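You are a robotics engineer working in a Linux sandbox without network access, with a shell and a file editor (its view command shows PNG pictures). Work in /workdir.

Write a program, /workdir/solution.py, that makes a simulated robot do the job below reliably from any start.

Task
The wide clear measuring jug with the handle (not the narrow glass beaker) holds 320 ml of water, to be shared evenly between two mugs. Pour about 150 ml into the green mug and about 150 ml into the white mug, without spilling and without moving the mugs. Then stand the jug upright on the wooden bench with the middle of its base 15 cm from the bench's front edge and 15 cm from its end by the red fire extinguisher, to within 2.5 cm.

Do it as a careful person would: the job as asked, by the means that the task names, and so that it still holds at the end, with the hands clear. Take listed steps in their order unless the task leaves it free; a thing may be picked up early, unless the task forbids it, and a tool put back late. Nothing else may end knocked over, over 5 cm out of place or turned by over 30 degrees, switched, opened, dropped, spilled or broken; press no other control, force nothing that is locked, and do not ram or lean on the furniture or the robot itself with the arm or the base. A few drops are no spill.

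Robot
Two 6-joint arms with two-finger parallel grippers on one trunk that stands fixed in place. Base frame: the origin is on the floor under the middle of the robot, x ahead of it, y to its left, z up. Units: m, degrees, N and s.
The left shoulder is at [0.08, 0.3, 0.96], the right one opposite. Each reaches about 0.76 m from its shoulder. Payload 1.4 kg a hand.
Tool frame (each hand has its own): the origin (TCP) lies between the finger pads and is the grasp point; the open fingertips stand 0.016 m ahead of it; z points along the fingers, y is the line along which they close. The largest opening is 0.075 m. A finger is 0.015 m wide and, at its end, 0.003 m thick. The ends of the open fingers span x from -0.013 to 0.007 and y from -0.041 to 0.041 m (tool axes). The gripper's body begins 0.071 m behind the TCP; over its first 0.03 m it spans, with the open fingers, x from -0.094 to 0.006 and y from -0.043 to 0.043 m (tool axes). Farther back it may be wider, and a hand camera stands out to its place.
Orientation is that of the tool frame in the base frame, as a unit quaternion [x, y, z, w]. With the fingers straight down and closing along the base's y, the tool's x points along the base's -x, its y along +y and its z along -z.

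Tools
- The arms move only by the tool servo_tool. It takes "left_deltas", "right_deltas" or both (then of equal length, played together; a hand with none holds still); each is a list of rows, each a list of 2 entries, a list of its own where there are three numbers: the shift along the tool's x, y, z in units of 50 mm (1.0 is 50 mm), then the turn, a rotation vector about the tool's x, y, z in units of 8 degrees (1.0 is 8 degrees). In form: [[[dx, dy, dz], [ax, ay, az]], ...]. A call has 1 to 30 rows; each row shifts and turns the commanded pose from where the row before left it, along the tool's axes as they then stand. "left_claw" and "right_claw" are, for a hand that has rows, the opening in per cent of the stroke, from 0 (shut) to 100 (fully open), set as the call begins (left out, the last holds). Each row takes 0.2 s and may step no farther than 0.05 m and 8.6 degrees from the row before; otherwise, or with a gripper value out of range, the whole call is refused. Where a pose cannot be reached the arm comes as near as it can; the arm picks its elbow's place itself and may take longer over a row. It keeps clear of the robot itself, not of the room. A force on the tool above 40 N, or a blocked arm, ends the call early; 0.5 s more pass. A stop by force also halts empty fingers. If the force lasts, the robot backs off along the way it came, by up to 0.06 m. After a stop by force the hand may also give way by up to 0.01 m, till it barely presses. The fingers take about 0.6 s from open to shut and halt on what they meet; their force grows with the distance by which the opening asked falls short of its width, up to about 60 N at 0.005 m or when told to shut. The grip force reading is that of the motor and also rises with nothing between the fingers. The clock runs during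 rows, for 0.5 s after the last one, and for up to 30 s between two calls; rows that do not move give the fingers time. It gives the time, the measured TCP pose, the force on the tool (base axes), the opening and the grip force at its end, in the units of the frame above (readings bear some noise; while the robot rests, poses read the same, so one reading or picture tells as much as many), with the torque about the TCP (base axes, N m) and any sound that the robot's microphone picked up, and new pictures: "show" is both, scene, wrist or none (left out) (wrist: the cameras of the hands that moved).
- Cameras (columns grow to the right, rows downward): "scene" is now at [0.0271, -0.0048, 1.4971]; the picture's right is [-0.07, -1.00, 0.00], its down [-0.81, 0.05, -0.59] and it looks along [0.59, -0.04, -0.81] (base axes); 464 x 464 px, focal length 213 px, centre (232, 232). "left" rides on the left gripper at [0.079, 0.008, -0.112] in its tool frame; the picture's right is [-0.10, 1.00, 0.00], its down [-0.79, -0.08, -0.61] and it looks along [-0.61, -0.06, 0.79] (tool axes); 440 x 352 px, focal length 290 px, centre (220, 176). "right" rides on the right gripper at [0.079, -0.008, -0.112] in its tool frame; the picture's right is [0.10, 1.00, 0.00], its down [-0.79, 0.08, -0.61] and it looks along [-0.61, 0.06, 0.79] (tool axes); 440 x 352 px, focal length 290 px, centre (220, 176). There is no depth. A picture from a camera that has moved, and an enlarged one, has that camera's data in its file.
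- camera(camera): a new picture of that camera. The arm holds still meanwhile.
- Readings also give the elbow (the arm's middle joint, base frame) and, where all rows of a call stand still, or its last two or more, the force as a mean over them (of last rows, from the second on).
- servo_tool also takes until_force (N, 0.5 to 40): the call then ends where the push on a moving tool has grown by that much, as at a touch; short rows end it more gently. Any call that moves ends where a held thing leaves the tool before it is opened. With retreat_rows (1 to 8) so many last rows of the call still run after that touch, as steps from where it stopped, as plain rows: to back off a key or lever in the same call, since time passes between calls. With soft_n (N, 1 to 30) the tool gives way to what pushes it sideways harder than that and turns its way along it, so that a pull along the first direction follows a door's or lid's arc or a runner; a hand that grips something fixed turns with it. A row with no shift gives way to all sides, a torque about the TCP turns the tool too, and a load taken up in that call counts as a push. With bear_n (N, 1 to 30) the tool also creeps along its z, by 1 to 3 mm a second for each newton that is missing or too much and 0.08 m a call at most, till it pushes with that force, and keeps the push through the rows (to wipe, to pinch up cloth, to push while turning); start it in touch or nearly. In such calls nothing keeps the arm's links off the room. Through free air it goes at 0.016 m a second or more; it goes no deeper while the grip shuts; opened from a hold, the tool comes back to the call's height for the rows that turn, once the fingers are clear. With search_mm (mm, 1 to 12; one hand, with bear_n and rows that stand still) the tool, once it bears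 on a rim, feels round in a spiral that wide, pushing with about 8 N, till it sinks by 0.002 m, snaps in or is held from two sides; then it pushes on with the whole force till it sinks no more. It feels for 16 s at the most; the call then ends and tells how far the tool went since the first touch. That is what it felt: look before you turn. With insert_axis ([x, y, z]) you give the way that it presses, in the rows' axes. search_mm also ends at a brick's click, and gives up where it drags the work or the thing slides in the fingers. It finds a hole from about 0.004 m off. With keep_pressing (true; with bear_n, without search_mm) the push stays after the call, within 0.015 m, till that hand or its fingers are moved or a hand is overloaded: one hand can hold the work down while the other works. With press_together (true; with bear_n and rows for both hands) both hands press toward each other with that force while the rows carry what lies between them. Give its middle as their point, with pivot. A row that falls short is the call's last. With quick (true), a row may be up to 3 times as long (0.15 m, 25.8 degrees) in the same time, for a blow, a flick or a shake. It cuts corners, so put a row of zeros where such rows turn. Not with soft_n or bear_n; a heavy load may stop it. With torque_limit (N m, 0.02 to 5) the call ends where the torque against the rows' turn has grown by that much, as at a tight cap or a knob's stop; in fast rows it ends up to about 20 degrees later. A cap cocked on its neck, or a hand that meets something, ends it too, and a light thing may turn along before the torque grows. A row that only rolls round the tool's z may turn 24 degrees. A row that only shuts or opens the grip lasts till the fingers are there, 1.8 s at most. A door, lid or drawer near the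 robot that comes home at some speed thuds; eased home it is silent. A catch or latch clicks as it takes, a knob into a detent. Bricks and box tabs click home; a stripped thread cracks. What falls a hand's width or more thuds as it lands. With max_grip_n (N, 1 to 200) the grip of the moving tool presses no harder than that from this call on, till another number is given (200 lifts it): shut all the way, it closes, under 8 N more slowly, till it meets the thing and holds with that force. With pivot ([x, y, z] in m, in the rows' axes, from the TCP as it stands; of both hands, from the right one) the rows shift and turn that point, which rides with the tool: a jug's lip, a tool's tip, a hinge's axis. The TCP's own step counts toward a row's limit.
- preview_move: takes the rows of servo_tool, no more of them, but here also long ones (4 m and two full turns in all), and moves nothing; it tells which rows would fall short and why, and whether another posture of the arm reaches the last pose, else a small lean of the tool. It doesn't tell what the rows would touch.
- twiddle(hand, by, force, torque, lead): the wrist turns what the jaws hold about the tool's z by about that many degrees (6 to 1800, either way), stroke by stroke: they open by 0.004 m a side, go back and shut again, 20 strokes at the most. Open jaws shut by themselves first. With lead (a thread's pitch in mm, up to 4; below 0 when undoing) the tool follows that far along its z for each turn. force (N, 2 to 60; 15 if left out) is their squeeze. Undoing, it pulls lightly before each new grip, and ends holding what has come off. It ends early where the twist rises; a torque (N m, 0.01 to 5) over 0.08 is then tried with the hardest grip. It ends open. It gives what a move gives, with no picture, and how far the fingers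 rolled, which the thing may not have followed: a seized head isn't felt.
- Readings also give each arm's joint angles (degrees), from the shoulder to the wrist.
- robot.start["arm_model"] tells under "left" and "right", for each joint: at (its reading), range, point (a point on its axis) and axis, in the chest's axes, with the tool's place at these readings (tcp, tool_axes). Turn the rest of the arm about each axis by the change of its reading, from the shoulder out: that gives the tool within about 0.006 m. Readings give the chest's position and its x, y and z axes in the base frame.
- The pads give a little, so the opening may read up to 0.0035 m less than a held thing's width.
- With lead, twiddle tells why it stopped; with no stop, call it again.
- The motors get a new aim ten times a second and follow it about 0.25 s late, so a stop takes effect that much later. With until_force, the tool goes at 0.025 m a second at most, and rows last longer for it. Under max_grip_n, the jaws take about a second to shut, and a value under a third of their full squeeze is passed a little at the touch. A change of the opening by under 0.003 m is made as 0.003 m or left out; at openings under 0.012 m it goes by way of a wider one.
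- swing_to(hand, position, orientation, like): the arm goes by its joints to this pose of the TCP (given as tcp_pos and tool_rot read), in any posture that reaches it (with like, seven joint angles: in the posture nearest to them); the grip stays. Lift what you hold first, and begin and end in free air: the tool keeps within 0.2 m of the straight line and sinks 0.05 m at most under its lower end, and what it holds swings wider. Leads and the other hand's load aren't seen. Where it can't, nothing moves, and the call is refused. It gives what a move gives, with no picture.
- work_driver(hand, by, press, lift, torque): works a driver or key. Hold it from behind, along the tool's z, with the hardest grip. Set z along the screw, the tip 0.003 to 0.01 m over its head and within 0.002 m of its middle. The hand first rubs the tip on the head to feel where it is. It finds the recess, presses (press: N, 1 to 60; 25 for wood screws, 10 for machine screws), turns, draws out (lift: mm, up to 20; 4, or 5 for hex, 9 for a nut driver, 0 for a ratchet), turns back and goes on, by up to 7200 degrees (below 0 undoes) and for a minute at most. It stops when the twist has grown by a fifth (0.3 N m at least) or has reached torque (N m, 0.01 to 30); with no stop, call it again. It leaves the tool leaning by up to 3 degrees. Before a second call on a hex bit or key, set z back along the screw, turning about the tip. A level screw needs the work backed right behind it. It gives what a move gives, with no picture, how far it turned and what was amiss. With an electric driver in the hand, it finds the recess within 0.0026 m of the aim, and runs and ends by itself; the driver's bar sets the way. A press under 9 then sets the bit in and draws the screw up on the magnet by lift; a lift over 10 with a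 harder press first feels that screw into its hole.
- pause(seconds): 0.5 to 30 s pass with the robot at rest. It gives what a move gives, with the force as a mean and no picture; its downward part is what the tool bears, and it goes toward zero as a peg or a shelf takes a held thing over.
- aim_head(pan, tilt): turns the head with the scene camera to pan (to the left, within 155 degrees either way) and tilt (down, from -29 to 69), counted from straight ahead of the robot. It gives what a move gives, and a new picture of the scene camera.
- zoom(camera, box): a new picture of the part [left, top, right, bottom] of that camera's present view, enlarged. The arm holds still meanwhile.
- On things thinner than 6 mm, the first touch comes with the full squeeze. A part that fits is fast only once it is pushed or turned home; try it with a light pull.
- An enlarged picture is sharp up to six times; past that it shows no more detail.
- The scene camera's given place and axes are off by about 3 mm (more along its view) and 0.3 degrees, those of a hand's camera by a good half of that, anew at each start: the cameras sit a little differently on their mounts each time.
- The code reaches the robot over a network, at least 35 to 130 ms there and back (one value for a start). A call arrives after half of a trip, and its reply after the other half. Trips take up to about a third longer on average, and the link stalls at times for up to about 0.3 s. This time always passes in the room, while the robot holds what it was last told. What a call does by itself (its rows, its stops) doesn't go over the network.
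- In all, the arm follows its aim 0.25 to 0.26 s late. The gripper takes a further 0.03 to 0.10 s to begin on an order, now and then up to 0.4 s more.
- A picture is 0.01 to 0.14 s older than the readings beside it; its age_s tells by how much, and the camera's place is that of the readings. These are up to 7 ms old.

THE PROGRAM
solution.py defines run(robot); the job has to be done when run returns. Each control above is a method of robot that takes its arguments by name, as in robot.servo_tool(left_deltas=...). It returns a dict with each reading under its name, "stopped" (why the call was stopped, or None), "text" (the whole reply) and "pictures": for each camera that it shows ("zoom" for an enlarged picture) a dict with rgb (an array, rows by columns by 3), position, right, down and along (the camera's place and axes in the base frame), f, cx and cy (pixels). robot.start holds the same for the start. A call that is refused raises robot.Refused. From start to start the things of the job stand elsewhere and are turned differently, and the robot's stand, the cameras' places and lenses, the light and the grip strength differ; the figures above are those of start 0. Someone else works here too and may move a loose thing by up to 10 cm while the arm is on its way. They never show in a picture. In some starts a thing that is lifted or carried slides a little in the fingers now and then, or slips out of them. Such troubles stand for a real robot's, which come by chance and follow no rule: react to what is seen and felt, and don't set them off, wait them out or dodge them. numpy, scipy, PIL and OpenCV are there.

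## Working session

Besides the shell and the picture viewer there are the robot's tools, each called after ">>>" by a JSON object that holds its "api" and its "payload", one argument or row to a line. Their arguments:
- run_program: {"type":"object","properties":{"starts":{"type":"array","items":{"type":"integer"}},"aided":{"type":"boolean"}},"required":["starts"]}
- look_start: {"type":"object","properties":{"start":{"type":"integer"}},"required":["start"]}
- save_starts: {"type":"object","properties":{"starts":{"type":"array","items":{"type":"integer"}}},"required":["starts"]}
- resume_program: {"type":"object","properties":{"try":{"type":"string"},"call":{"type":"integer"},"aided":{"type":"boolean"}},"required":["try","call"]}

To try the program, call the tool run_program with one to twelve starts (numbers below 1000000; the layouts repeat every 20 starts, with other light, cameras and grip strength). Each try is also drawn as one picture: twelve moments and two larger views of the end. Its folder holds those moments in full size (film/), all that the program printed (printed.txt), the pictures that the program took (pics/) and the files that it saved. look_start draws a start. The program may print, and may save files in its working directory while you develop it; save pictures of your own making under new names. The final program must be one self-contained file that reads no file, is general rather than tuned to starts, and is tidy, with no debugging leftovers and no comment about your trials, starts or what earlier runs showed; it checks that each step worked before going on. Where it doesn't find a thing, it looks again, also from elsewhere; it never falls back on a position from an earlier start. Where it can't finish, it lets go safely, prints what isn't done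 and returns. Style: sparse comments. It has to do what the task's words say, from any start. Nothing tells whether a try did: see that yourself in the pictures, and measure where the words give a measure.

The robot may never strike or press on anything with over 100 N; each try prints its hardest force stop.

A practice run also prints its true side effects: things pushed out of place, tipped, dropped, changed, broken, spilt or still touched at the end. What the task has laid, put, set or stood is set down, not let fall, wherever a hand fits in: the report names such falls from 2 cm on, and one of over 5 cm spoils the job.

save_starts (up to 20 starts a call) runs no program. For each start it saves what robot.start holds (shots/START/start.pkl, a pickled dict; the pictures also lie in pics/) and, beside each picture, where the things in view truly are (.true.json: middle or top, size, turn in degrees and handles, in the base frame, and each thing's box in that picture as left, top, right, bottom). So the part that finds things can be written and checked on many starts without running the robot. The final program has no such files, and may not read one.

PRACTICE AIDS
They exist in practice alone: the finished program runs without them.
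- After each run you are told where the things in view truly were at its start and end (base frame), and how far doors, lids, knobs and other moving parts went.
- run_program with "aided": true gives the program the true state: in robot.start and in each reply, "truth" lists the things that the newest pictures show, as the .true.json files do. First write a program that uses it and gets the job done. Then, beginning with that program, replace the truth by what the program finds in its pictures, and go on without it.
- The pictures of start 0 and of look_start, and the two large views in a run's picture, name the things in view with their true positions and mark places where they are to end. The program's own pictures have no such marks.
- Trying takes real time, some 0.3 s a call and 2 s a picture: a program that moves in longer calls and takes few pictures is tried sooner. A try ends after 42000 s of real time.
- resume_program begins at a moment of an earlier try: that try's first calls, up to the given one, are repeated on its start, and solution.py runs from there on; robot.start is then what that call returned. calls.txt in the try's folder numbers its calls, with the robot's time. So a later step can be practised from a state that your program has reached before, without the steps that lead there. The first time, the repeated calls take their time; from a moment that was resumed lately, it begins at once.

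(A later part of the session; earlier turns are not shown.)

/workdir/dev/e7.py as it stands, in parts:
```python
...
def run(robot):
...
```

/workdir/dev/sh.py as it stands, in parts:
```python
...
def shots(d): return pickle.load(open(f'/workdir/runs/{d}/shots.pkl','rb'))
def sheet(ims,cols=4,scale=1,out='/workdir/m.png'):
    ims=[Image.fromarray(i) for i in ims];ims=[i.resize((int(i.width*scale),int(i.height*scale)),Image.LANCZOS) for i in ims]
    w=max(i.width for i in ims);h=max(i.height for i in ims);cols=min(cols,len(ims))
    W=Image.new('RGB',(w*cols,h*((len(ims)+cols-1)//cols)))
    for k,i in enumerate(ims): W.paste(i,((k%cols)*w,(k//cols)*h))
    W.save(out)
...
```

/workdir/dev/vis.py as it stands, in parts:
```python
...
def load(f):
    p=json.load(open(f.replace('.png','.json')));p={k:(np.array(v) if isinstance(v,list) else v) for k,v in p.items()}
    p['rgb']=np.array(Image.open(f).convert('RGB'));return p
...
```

View /workdir/m.png

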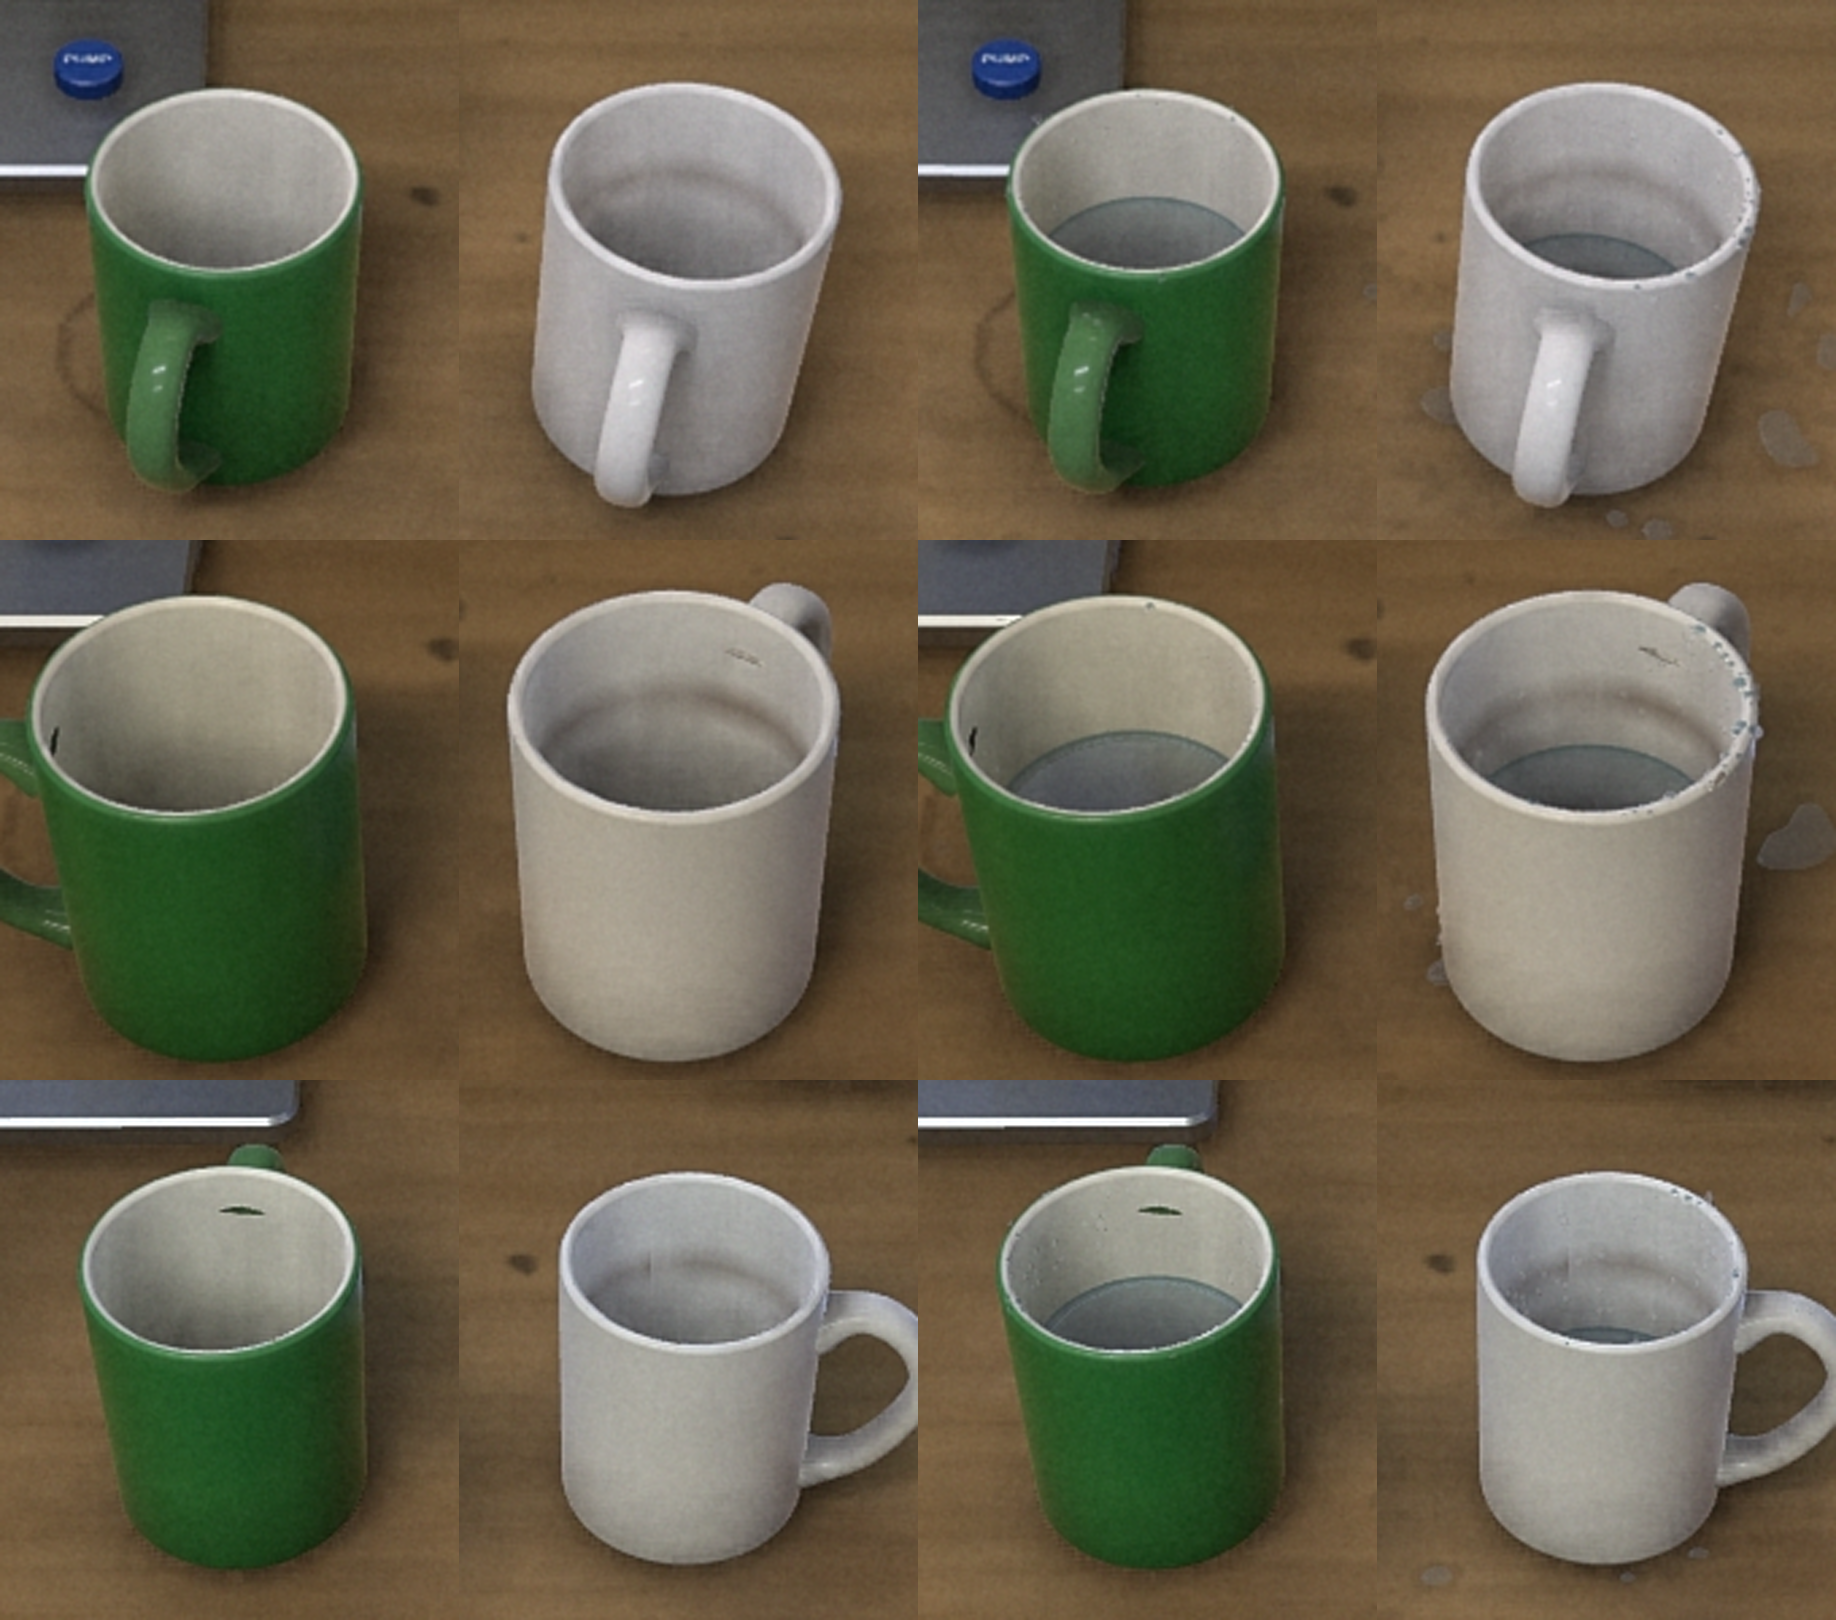

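```bash
cd /workdir; cat > dev/fit.py <<'E'
import numpy as np,cv2
from scipy.spatial.transform import Rotation as Rot
def rot(ax,deg): return Rot.from_euler(ax,deg,degrees=True).as_matrix()
def project(pic,P):
    d=np.asarray(P)-pic['position'];z=d@pic['along']
    return np.stack([pic['cx']+pic['f']*(d@pic['right'])/z,pic['cy']+pic['f']*(d@pic['down'])/z],-1)
def ring(r,a,z):
    r,a,z=np.broadcast_arrays(r,np.radians(a),z)
    return np.stack([r*np.sin(a),-r*np.cos(a),z],-1)
JUG_H=.1445
PAR=dict(r0=.0502,k=.063,sp=.0115,sw=17.,side=0.,foot=0.,mr=0.,ma=0.,mz=0.,ws=.25,wf=.2,wb=.15,by=.0955,bw=.008,mrim=.0365,mfoot=.038,mtop=.0375)
def wall(a,z,dr=0):
    return ring(PAR['r0']+dr+PAR['k']*z+PAR['sp']*np.exp(-(((a+180)%360-180)/PAR['sw'])**2)*np.clip((z-.11)/(JUG_H-.11),0,1),a,z)
RA=np.r_[-180:-30:6,-30:30:4,30:180:6]
def marks():
    pts=[]
    for i,z in enumerate((.1221,.109,.0958,.0817,.0676,.0523)):
        pts+=[(a,z) for a in np.arange(69,78.5 if i%2 else 86,2.7)]
        if i%2==0: pts+=[(a,z+dz) for a in np.arange(90,102 if i else 112,3.6) for dz in(-.0014,.0014)]
    return np.array(pts).T
MA=marks()
def outline(eye,r):
    face=np.degrees(np.arctan2(eye[:,:1],-eye[:,1:2]))
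    return face,np.degrees(np.arccos(np.clip(r/np.hypot(eye[:,:1],eye[:,1:2]),-1,1)))
def jug_lines(eye):
    face,half=outline(eye,.0502+.063*eye[:,2:]);z=np.linspace(.012,.11,14)
    slant=np.minimum(abs((eye[:,1:2]-.096)/eye[:,:1]),1);zb=np.linspace(.045,.112,10)
    bar=lambda s:np.stack(np.broadcast_arrays(0.,PAR['by']+.03*(zb-.08)+s*(.005+PAR['bw']*slant),zb),-1)
    return [('bright',wall(RA,JUG_H),1.2),('red',wall(MA[0]+PAR['ma'],MA[1]+PAR['mz'],PAR['mr']),1),
      ('edge',wall(face+half,z,PAR['side']),PAR['ws']),('edge',wall(face-half,z,PAR['side']),PAR['ws']),('edge',wall(face+np.linspace(-70,70,16),.002,PAR['foot']),PAR['wf']),
      ('dark',bar(1),PAR['wb']),('dark',bar(-1),PAR['wb'])]
def mug_lines(eye):
    face,half=outline(eye,.039);z=np.linspace(.012,.088,14)
    return [('bright',ring(PAR['mrim'],np.r_[0:360:10],.0945),.5),('step',ring(.039,face+half,z),.4),('step',ring(.039,face-half,z),.4),
      ('step',ring(PAR['mfoot'],face+np.linspace(-70,70,16),.002),.4),('step',ring(PAR['mtop'],face+np.linspace(110,250,16),.0945),.4)]
K=12
def line_filters():
    y,x=np.mgrid[-11:12,-11:12]
    for a in np.arange(K)*np.pi/K:
        n=(x*np.cos(a)+y*np.sin(a))/1.1;t=(y*np.cos(a)-x*np.sin(a))/4
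        g=np.exp(-(n*n+t*t)/2);r=(1-n*n)*g;r-=g*r.sum()/g.sum()
        yield np.float32(r/np.linalg.norm(r)),np.float32(n*g/np.linalg.norm(n*g))
def blur(a,s): return cv2.GaussianBlur(a,(0,0),s)
BLURS=(7,3.5,1.6,.5)
def unit(a): return a/(1.48*np.median(abs(a))+1e-3)
def evidence(rgb):
    f=rgb.astype(np.float32);g=f.mean(2);red=f[...,0]-2*f[...,1]+f[...,2]
    rk,sk=zip(*line_filters());run=lambda m,ks:np.stack([cv2.filter2D(m,-1,k) for k in ks])
    ridge=unit(run(g,rk));step=unit(run(g,sk))**2
    power=ridge**2+step
    busy=blur(power.mean(0),2.5)
    line=ridge**2/(ridge**2+6+.7*busy)
    step=step+unit(run(red,sk))**2*.3+unit(run(f[...,0]-f[...,2],sk))**2*.3
    red=np.maximum(unit(blur(red,.8)+128-cv2.medianBlur(np.uint8(np.clip(red+128,0,255)),15)),0)**2
    maps=dict(bright=line*(ridge>0),dark=line*(ridge<0),edge=power/(power+8+1.5*busy),step=step/(step+10+4*blur(step.mean(0),2.5)),red=[red/(red+20)])
    return [{k:np.vstack([np.pad((blur(m,s)-blur(m,2.5*s+4))*np.float32(np.sqrt(1+s*s/2)),2) for m in st]) for k,st in maps.items()} for s in BLURS]
def score(pic,ev,model,O,R,parts=False):
    cam=np.array([pic['right'],pic['down'],pic['along']]);H,W=pic['rgb'].shape[:2]
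    A=np.float32(cam@R).transpose(0,2,1);b=np.float32((O-pic['position'])@cam.T)[:,None];out=[]
    for kind,P,w in model(np.einsum('nji,nj->ni',R,pic['position']-O)):
        q=np.float32(P)@A+b;k=0
        u,v=pic['cx']-.5+pic['f']*q[...,0]/q[...,2],pic['cy']-.5+pic['f']*q[...,1]/q[...,2]
        if kind!='red': k=np.round(np.arctan2(-np.gradient(u,axis=1),np.gradient(v,axis=1))*(K/np.pi))%K
        out.append((1 if parts else w)*cv2.remap(ev[kind],np.float32(np.clip(u,-2,W+1)+2),np.float32(np.clip(v,-2,H+1)+2+k*(H+4)),cv2.INTER_LINEAR).mean(1))
    return np.array(out) if parts else sum(out)
MID=np.array([0,0,.1])
PROBE=np.array([[0,.06,.145],[0,-.07,.145],[.06,0,.145],[0,0,0]])
def fit(pic,O,R,st,sr,model=jug_lines,ev=None,n=12000,modes=8,seed=0,levels=(0,1,1,1,1,2,2,2,2,3,3,3,3,3),reach=9):
    ev=ev or evidence(pic['rgb']);rng=np.random.default_rng(seed)
    sig=np.r_[np.ones(3)*st,np.radians(sr)*np.ones(3)]
    def pose(x):
        Q=Rot.from_rotvec(x[:,3:]*sig[3:]).as_matrix()@R
        return O+R@MID+x[:,:3]*sig[:3]-Q@MID,Q
    def probe(x):
        o,Q=pose(x);return project(pic,o[:,None]+PROBE@Q.transpose(0,2,1)).reshape(len(x),-1)
    f=lambda x,l:score(pic,ev[l],model,*pose(x))-.004*(x*x).sum(1)
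    x=rng.normal(size=(n,6));x[0]=0;s=f(x,0)
    x=x[np.argsort(-s)[:400]];uv=probe(x)
    J=(probe(.1*np.eye(6))-probe(-.1*np.eye(6)))/.2
    res=[];free=np.ones(len(x),bool)
    for _ in range(modes):
        if not free.any(): break
        i=np.argmax(free);free&=abs(uv-uv[i]).max(1)>18;m=x[i]
        C=np.linalg.inv(J@J.T/reach**2+2*np.eye(6))
        for l in levels:
            y=rng.multivariate_normal(m,C,200);y[0]=m;s=f(y,l);e=y[np.argsort(-s)[:20]]
            C=.4*C+.6*(e-m).T@(e-m)/20;m=e.mean(0)
        res.append((f(m[None],3)[0],m))
    res.sort(key=lambda r:-r[0])
    o,Q=pose(res[0][1][None])
    return o[0],Q[0],res[0][0],[round(float(r[0]),2) for r in res],score(pic,ev[3],model,o,Q,True)[:,0]
def draw(pic,O,R,z=1,model=jug_lines):
    im=cv2.resize(pic['rgb'],None,fx=z,fy=z,interpolation=cv2.INTER_CUBIC)
    for kind,P,w in model((R.T@(pic['position']-O))[None]):
        c=dict(bright=(0,255,0),red=(0,255,255),edge=(255,255,0),dark=(255,0,255),step=(255,0,0))[kind]
        P=P.reshape(-1,3)[::3 if kind=='red' else 1]
        for u,v in project(pic,O+P@R.T)*z-.5: cv2.circle(im,(int(u*16),int(v*16)),12,c,-1,cv2.LINE_AA,4)
    return im
def sample(m,pic,P):
    uv=np.float32(project(pic,P)-.5);return cv2.remap(m,uv[...,0],uv[...,1],cv2.INTER_LINEAR,borderMode=cv2.BORDER_REPLICATE)
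E
cat > dev/t5.py <<'E'
import sys,time,pickle;sys.path.insert(0,'/workdir/dev')
from fit import *;from sh import *
np.set_printoptions(precision=2,suppress=True,linewidth=170)
def mugc(m):
    ya=np.radians(m['yaw']); M=np.array(m['centre'])-0.019*np.array([np.cos(ya),np.sin(ya),0]); M[2]=0.86; return M
ims=[];F=[]
for d in ('010_start1','010_start2','010_start10','010_start14'):
  S=shots(d);Ms=sorted([mugc(m) for m in S[0]['truth'] if m['name']=='mug'],key=lambda m:-m[1])
  for s in S:
    if s['tag'] in('mug0','mug1','final0','final1','level0','level1') and (d[-2:]!='14' or s['tag'][0]=='m'):
        M=Ms[int(s['tag'][-1])];pic=s['pic']
        o,r,sc,al,parts=fit(pic,M,np.eye(3),.012,.01,mug_lines,n=1500,modes=3)
        print(d,s['tag'],np.round((o-M)*1000,1),al,parts);F.append((d,s['tag'],pic,o))
        u,v=(project(pic,M+[0,0,.06])).astype(int)
        if s['tag'][0]=='m': ims.append(draw(pic,o,r,3,mug_lines)[3*v-300:3*v+300,3*u-230:3*u+230])
sheet(ims,4);pickle.dump(F,open('/tmp/mugs.pkl','wb'))
E
python3 dev/t5.py
```

```text
010_start1 mug0 [-3.6  1.9  6.4] [0.73] [0.66 0.22 0.26 0.1  0.43]
010_start1 mug1 [-1.6  3.2  5.3] [0.72, 0.72, 0.25] [0.25 0.38 0.41 0.31 0.41]
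010_start1 level0 [-3.1  0.8  5.7] [0.74] [0.64 0.22 0.26 0.12 0.45]
010_start1 level1 [-1.2  3.1  5. ] [0.71, 0.71, 0.24] [0.24 0.38 0.38 0.31 0.42]
010_start1 final0 [-3.4  0.8  6. ] [0.74] [0.64 0.21 0.27 0.12 0.44]
010_start1 final1 [-1.3  3.2  5.1] [0.72, 0.72, 0.24] [0.25 0.37 0.4  0.31 0.42]
010_start2 mug0 [-2.2  6.2  5.8] [0.69, 0.69, 0.69] [0.55 0.26 0.18 0.24 0.38]
010_start2 mug1 [-0.8  4.9  6.6] [0.7, 0.7, 0.7] [0.2  0.36 0.39 0.4  0.37]
010_start2 level0 [-1.7  6.4  5.2] [0.69, 0.69, 0.1] [0.53 0.23 0.19 0.29 0.37]
010_start2 level1 [-1.2  4.9  7.2] [0.68, 0.68, 0.68] [0.14 0.34 0.43 0.4  0.37]
010_start2 final0 [-2.2  6.2  5.9] [0.69, 0.69, 0.12] [0.53 0.24 0.19 0.26 0.38]
010_start2 final1 [-1.   4.9  7. ] [0.67, 0.67, 0.67] [0.14 0.33 0.42 0.4  0.37]
010_start10 mug0 [0.7 0.6 2.8] [0.75, 0.75] [0.59 0.21 0.27 0.22 0.43]
010_start10 mug1 [0.5 0.5 3.4] [0.75] [0.26 0.28 0.42 0.39 0.46]
010_start10 level0 [1.4 0.6 2.1] [0.75, 0.75] [0.55 0.21 0.28 0.26 0.43]
010_start10 level1 [0.  0.5 3.8] [0.75, 0.75] [0.23 0.29 0.41 0.41 0.48]
010_start10 final0 [0.8 0.7 2.6] [0.75, 0.75] [0.57 0.23 0.28 0.23 0.42]
010_start10 final1 [0.3 0.5 3.6] [0.76] [0.26 0.29 0.42 0.41 0.46]
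010_start14 mug0 [0.7 6.2 0.3] [0.56, 0.56, 0.56] [0.32 0.12 0.31 0.29 0.29]
010_start14 mug1 [-1.7  6.7  2. ] [0.68, 0.68, 0.68] [0.22 0.17 0.44 0.38 0.43]
```

View /workdir/m.png

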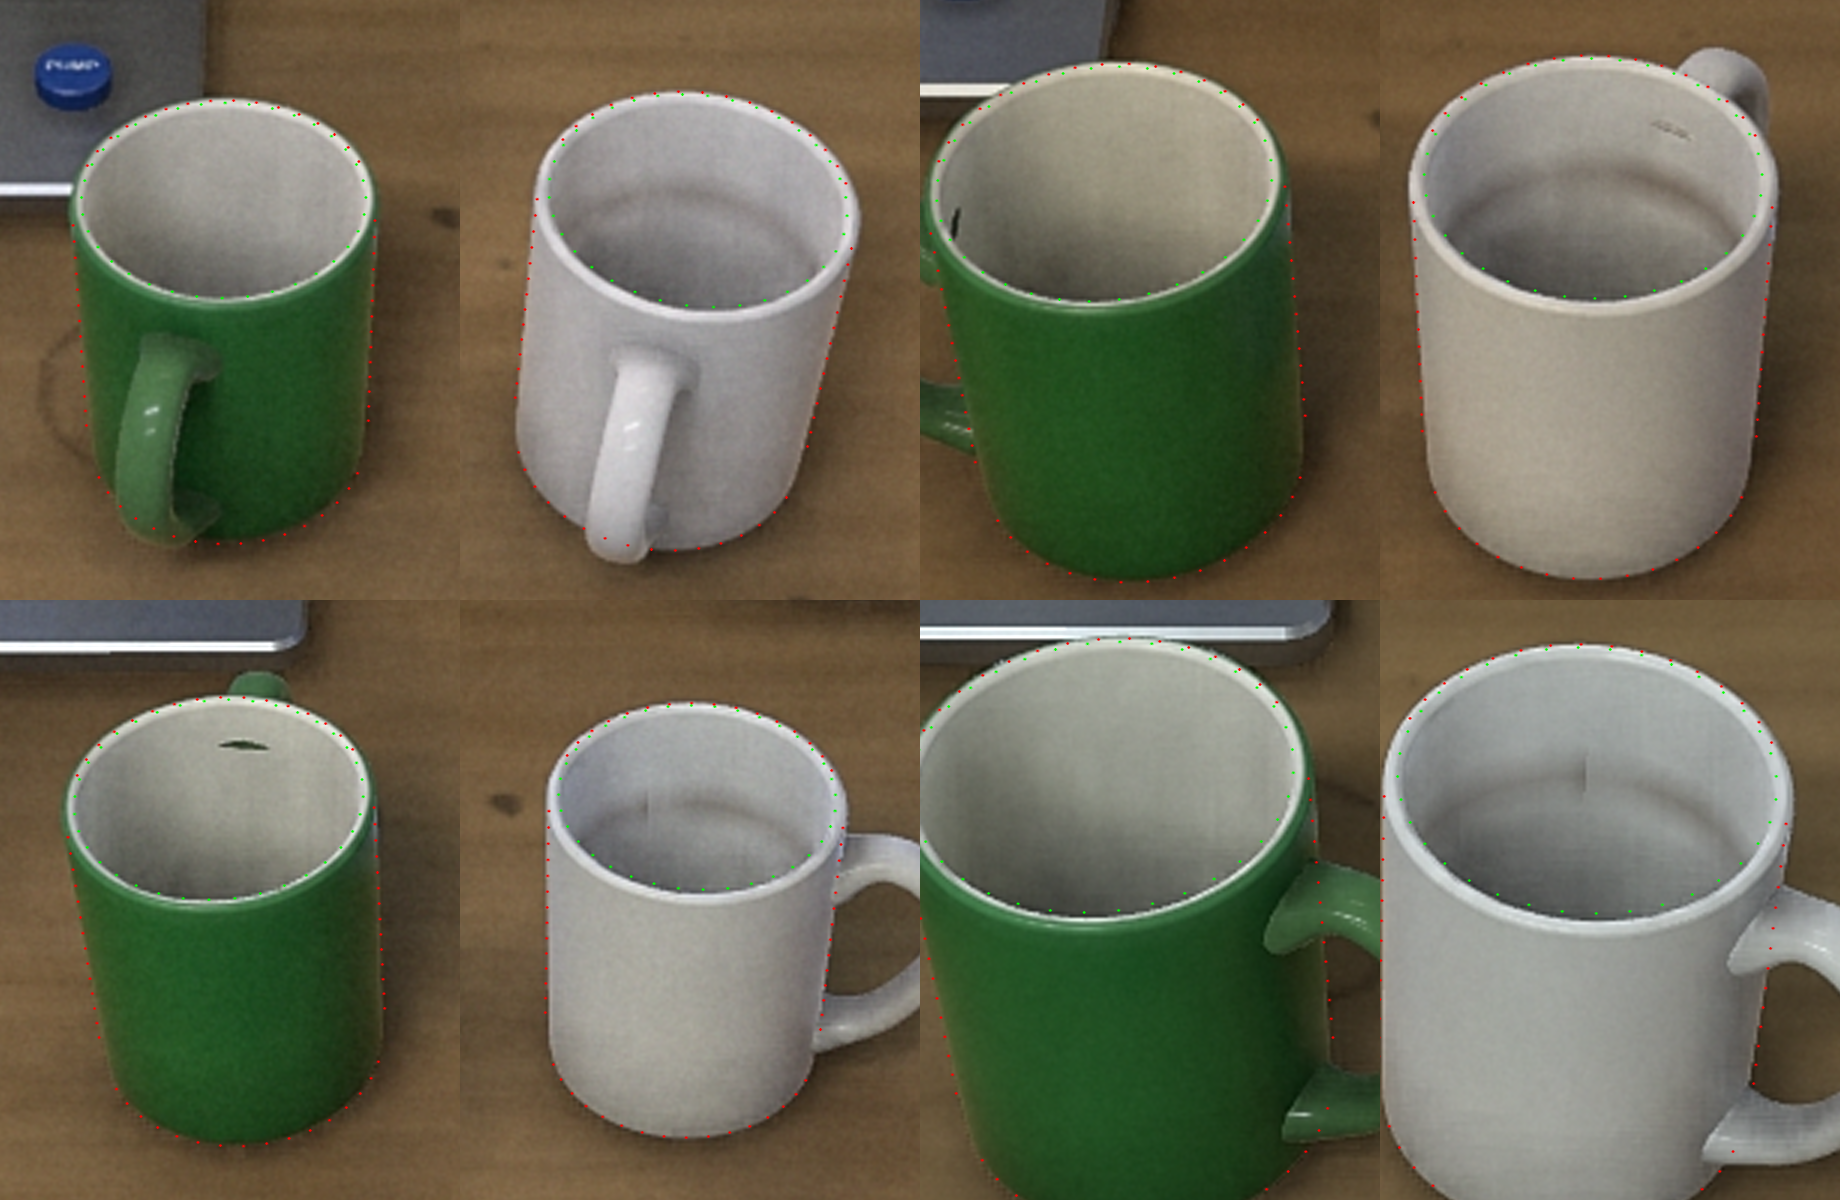

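```bash
cd /workdir; python3 - <<'E'
import re
s=open('dev/fit.py').read()
s=s.replace("mtop=.0375)","mtop=.0375,mrz=.0945,mtz=.0945,mfz=.002,rr=0.,rz=.1445,mk=1.,ma2=1.,fz=.002,sk=0.)")
s=s.replace("np.r_[0:360:10],.0945)","np.r_[0:360:10],PAR['mrz'])").replace("np.linspace(110,250,16),.0945)","np.linspace(110,250,16),PAR['mtz'])").replace("ring(PAR['mfoot'],face+np.linspace(-70,70,16),.002)","ring(PAR['mfoot'],face+np.linspace(-70,70,16),PAR['mfz'])")
s=s.replace("wall(RA,JUG_H),1.2","wall(RA,JUG_H,PAR['rr'])+[0,0,PAR['rz']-JUG_H],1.2").replace("wall(MA[0]+PAR['ma'],MA[1]+PAR['mz'],PAR['mr'])","wall((MA[0]-88)*PAR['ma2']+88+PAR['ma'],(MA[1]-.1)*PAR['mk']+.1+PAR['mz'],PAR['mr'])")
s=s.replace("z,PAR['side'])","z,PAR['side']+PAR['sk']*(z-.06))").replace("16),.002,PAR['foot'])","16),PAR['fz'],PAR['foot'])")
open('dev/fit.py','w').write(s)
E
cat > dev/cal.py <<'E'
import sys,time,pickle;sys.path.insert(0,'/workdir/dev')
from fit import *;import fit as F
from scipy.optimize import minimize
np.set_printoptions(precision=2,suppress=True,linewidth=170)
def last(pic):
    e=evidence(pic['rgb']);return [None,None,None,e[3]]
def polish(pic,ev,model,o,r,sr,rng):
    sig=np.r_[np.ones(3)*.014,np.radians(sr)*np.ones(3)]
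    def pose(x):
        Q=Rot.from_rotvec(x[:,3:]*sig[3:]).as_matrix()@r
        return o+r@MID+x[:,:3]*sig[:3]-Q@MID,Q
    def probe(x):
        oo,Q=pose(x);return project(pic,oo[:,None]+PROBE@Q.transpose(0,2,1)).reshape(len(x),-1)
    J=(probe(.1*np.eye(6))-probe(-.1*np.eye(6)))/.2;C=np.linalg.inv(J@J.T/1.5**2+2*np.eye(6));m=np.zeros(6)
    for _ in range(8):
        y=rng.multivariate_normal(m,C,150);y[0]=m;s=score(pic,ev[3],model,*pose(y));e=y[np.argsort(-s)[:15]]
        C=.4*C+.6*(e-m).T@(e-m)/15;m=e.mean(0)
    oo,Q=pose(m[None]);return oo[0],Q[0]
def calibrate(items,model,steps,sr,rounds=6):
    rng=np.random.default_rng(0)
    tot=lambda:np.mean([score(i[0],i[1][3],model,i[2][None],i[3][None])[0] for i in items])
    for k in range(rounds):
        for i in items: i[2],i[3]=polish(i[0],i[1],model,i[2],i[3],sr,rng)
        for name,st in steps.items():
            v0=PAR[name];c=v0+st*np.arange(-6,7);s=[]
            for v in c: PAR[name]=v;s.append(tot())
            PAR[name]=v0+1.3*(c[np.argmax(s)]-v0)*(k<rounds-1)+(c[np.argmax(s)]-v0)*(k==rounds-1)
        print(round(tot(),3),{n:round(float(PAR[n]),5) for n in steps},flush=True)
if sys.argv[1]=='mug':
    M=pickle.load(open('/tmp/mugs.pkl','rb'));P0=dict(PAR)
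    for c in '01':
        PAR.update(P0)
        it=[[p,last(p),o,np.eye(3),o.copy()] for d,t,p,o in M if t in('mug'+c,'final'+c)]
        calibrate(it,mug_lines,dict(mrim=.00015,mrz=.00015,mfoot=.00015,mfz=.00015,mtop=.00015,mtz=.00015),.01,8)
        print([np.round((i[2]-i[4])*1000,1) for i in it],np.mean([score(i[0],i[1][3],mug_lines,i[2][None],i[3][None],True)[:,0] for i in it],0))
else:
    M=pickle.load(open('/tmp/fits.pkl','rb'))
    it=[[p,last(p),o,r,o.copy(),t] for d,t,p,o,r,sc in M if t in('jug','up','mid0','hand','ready0','hover','lifted') and (d[-2:]!='14' or t=='jug')]
    calibrate(it,jug_lines,dict(sp=.0001,sw=.3,side=.0002,sk=.003,foot=.0002,fz=.0002,mr=.0001,ma=.1,mz=.0001,mk=.002,ma2=.004,by=.0002,bw=.0004),3,10)
    for i in it: print(i[5],np.round((i[2]-i[4])*1000,1))
    print(np.mean([score(i[0],i[1][3],jug_lines,i[2][None],i[3][None],True)[:,0] for i in it],0))
E
python3 dev/cal.py mug; python3 dev/cal.py jug
```

```text
0.803 {'mrim': 0.03708, 'mrz': 0.09372, 'mfoot': 0.03683, 'mfz': 0.00142, 'mtop': 0.03808, 'mtz': 0.0943}
0.832 {'mrim': 0.03708, 'mrz': 0.09372, 'mfoot': 0.03722, 'mfz': 0.0018, 'mtop': 0.03808, 'mtz': 0.0943}
0.833 {'mrim': 0.03708, 'mrz': 0.09372, 'mfoot': 0.03741, 'mfz': 0.002, 'mtop': 0.03808, 'mtz': 0.0945}
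0.834 {'mrim': 0.03708, 'mrz': 0.09372, 'mfoot': 0.03741, 'mfz': 0.00181, 'mtop': 0.03808, 'mtz': 0.0945}
0.835 {'mrim': 0.03708, 'mrz': 0.09372, 'mfoot': 0.03741, 'mfz': 0.00181, 'mtop': 0.03808, 'mtz': 0.0945}
0.835 {'mrim': 0.03708, 'mrz': 0.09372, 'mfoot': 0.03741, 'mfz': 0.00181, 'mtop': 0.03808, 'mtz': 0.0945}
0.835 {'mrim': 0.03708, 'mrz': 0.09372, 'mfoot': 0.03741, 'mfz': 0.00181, 'mtop': 0.03808, 'mtz': 0.0945}
0.836 {'mrim': 0.03708, 'mrz': 0.09372, 'mfoot': 0.03741, 'mfz': 0.00181, 'mtop': 0.03808, 'mtz': 0.0945}
[array([ 5.3,  0. , -4.5]), array([ 4.4,  0.1, -3.7]), array([ 2.6,  0.5, -2.3]), array([ 2.6,  0.5, -2.3]), array([ 2.8,  0.3, -2.4]), array([ 2.5,  0.3, -2.1]), array([ 0.2,  0. , -0.7])] [0.7  0.22 0.26 0.29 0.44]
0.926 {'mrim': 0.03767, 'mrz': 0.09333, 'mfoot': 0.03761, 'mfz': 0.00161, 'mtop': 0.03789, 'mtz': 0.0943}
0.949 {'mrim': 0.03767, 'mrz': 0.09294, 'mfoot': 0.03742, 'mfz': 0.00142, 'mtop': 0.03828, 'mtz': 0.09411}
0.951 {'mrim': 0.03767, 'mrz': 0.09294, 'mfoot': 0.03742, 'mfz': 0.00142, 'mtop': 0.03828, 'mtz': 0.09411}
0.952 {'mrim': 0.03767, 'mrz': 0.09294, 'mfoot': 0.03742, 'mfz': 0.00142, 'mtop': 0.03828, 'mtz': 0.09411}
0.952 {'mrim': 0.03767, 'mrz': 0.09294, 'mfoot': 0.03742, 'mfz': 0.00142, 'mtop': 0.03828, 'mtz': 0.09391}
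0.954 {'mrim': 0.03767, 'mrz': 0.09294, 'mfoot': 0.03742, 'mfz': 0.00142, 'mtop': 0.03847, 'mtz': 0.09372}
0.955 {'mrim': 0.03767, 'mrz': 0.09294, 'mfoot': 0.03742, 'mfz': 0.00142, 'mtop': 0.03847, 'mtz': 0.09372}
0.955 {'mrim': 0.03767, 'mrz': 0.09294, 'mfoot': 0.03742, 'mfz': 0.00142, 'mtop': 0.03847, 'mtz': 0.09372}
[array([ 0.1,  0. , -0.1]), array([ 0.3,  0. , -0.3]), array([ 0.,  0., -0.]), array([-0. ,  0. , -0.1]), array([ 0.1, -0. , -0.1]), array([ 0.4, -0. , -0.3]), array([-0.1, -0. , -0.1])] [0.66 0.3  0.42 0.38 0.46]
1.197 {'sp': 0.01124, 'sw': 17.39, 'side': 0.00104, 'sk': 0.0195, 'foot': -0.00156, 'fz': 0.0033, 'mr': 0.00026, 'ma': -0.26, 'mz': -0.00013, 'mk': 1.0078, 'ma2': 0.9844, 'by': 0.0955, 'bw': 0.00696}
1.237 {'sp': 0.01124, 'sw': 17.39, 'side': 0.00078, 'sk': 0.0117, 'foot': -0.00182, 'fz': 0.00304, 'mr': 0.00039, 'ma': -0.52, 'mz': -0.00026, 'mk': 1.0052, 'ma2': 0.9844, 'by': 0.0955, 'bw': 0.00644}
1.239 {'sp': 0.01124, 'sw': 17.39, 'side': 0.00078, 'sk': 0.0117, 'foot': -0.00208, 'fz': 0.00278, 'mr': 0.00052, 'ma': -0.52, 'mz': -0.00026, 'mk': 1.0078, 'ma2': 0.9844, 'by': 0.0955, 'bw': 0.00644}
1.239 {'sp': 0.01124, 'sw': 17.39, 'side': 0.00078, 'sk': 0.0117, 'foot': -0.00208, 'fz': 0.00304, 'mr': 0.00052, 'ma': -0.52, 'mz': -0.00026, 'mk': 1.0052, 'ma2': 0.9844, 'by': 0.0955, 'bw': 0.00696}
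1.24 {'sp': 0.01124, 'sw': 17.39, 'side': 0.00078, 'sk': 0.0078, 'foot': -0.00208, 'fz': 0.00278, 'mr': 0.00052, 'ma': -0.52, 'mz': -0.00026, 'mk': 1.0052, 'ma2': 0.9844, 'by': 0.0955, 'bw': 0.00696}
1.24 {'sp': 0.01124, 'sw': 17.39, 'side': 0.00078, 'sk': 0.0078, 'foot': -0.00208, 'fz': 0.00278, 'mr': 0.00052, 'ma': -0.52, 'mz': -0.00026, 'mk': 1.0052, 'ma2': 0.9844, 'by': 0.0955, 'bw': 0.00696}
1.24 {'sp': 0.01124, 'sw': 17.39, 'side': 0.00078, 'sk': 0.0078, 'foot': -0.00208, 'fz': 0.00278, 'mr': 0.00052, 'ma': -0.65, 'mz': -0.00026, 'mk': 1.0052, 'ma2': 0.9844, 'by': 0.0955, 'bw': 0.00696}
1.24 {'sp': 0.01124, 'sw': 17.39, 'side': 0.00104, 'sk': 0.0078, 'foot': -0.00208, 'fz': 0.00278, 'mr': 0.00052, 'ma': -0.65, 'mz': -0.00026, 'mk': 1.0052, 'ma2': 0.9844, 'by': 0.0955, 'bw': 0.00696}
1.241 {'sp': 0.01124, 'sw': 17.39, 'side': 0.00104, 'sk': 0.0078, 'foot': -0.00208, 'fz': 0.00278, 'mr': 0.00052, 'ma': -0.65, 'mz': -0.00026, 'mk': 1.0052, 'ma2': 0.9844, 'by': 0.0955, 'bw': 0.00696}
1.241 {'sp': 0.01124, 'sw': 17.39, 'side': 0.00104, 'sk': 0.0078, 'foot': -0.00208, 'fz': 0.00278, 'mr': 0.00052, 'ma': -0.65, 'mz': -0.00026, 'mk': 1.0052, 'ma2': 0.9844, 'by': 0.0955, 'bw': 0.00696}
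jug [-1.1 -0.9  0.8]
lifted [-2.6 -1.   1.7]
up [-0.9  0.5  0.6]
mid0 [-1.8 -0.   1. ]
ready0 [-7.5  0.4  8.2]
hand [-0.3 -0.2  0.1]
hover [ 2.9 -1.4 -2. ]
jug [ 1.5  0.8 -1.3]
lifted [-1.1 -0.   0.7]
up [ 3.2  2.  -2.1]
mid0 [-0.7 -0.5 -0.3]
ready0 [ 1.   0.6 -0.2]
hand [ 2.4  1.2 -1.7]
hover [ 3.8 -1.2 -2.6]
jug [-0.3 -0.4  0.1]
lifted [-1.3 -0.7  0.9]
up [ 2.4  1.6 -1.5]
mid0 [-1.8 -0.6  0.7]
ready0 [ 2.4  0.7 -1.3]
hand [ 2.1  1.6 -1.2]
hover [ 0.8 -0.1 -0.6]
jug [ 0.9  0.7 -0.9]
[0.51 0.44 0.15 0.2  0.23 0.18 0.22]
```

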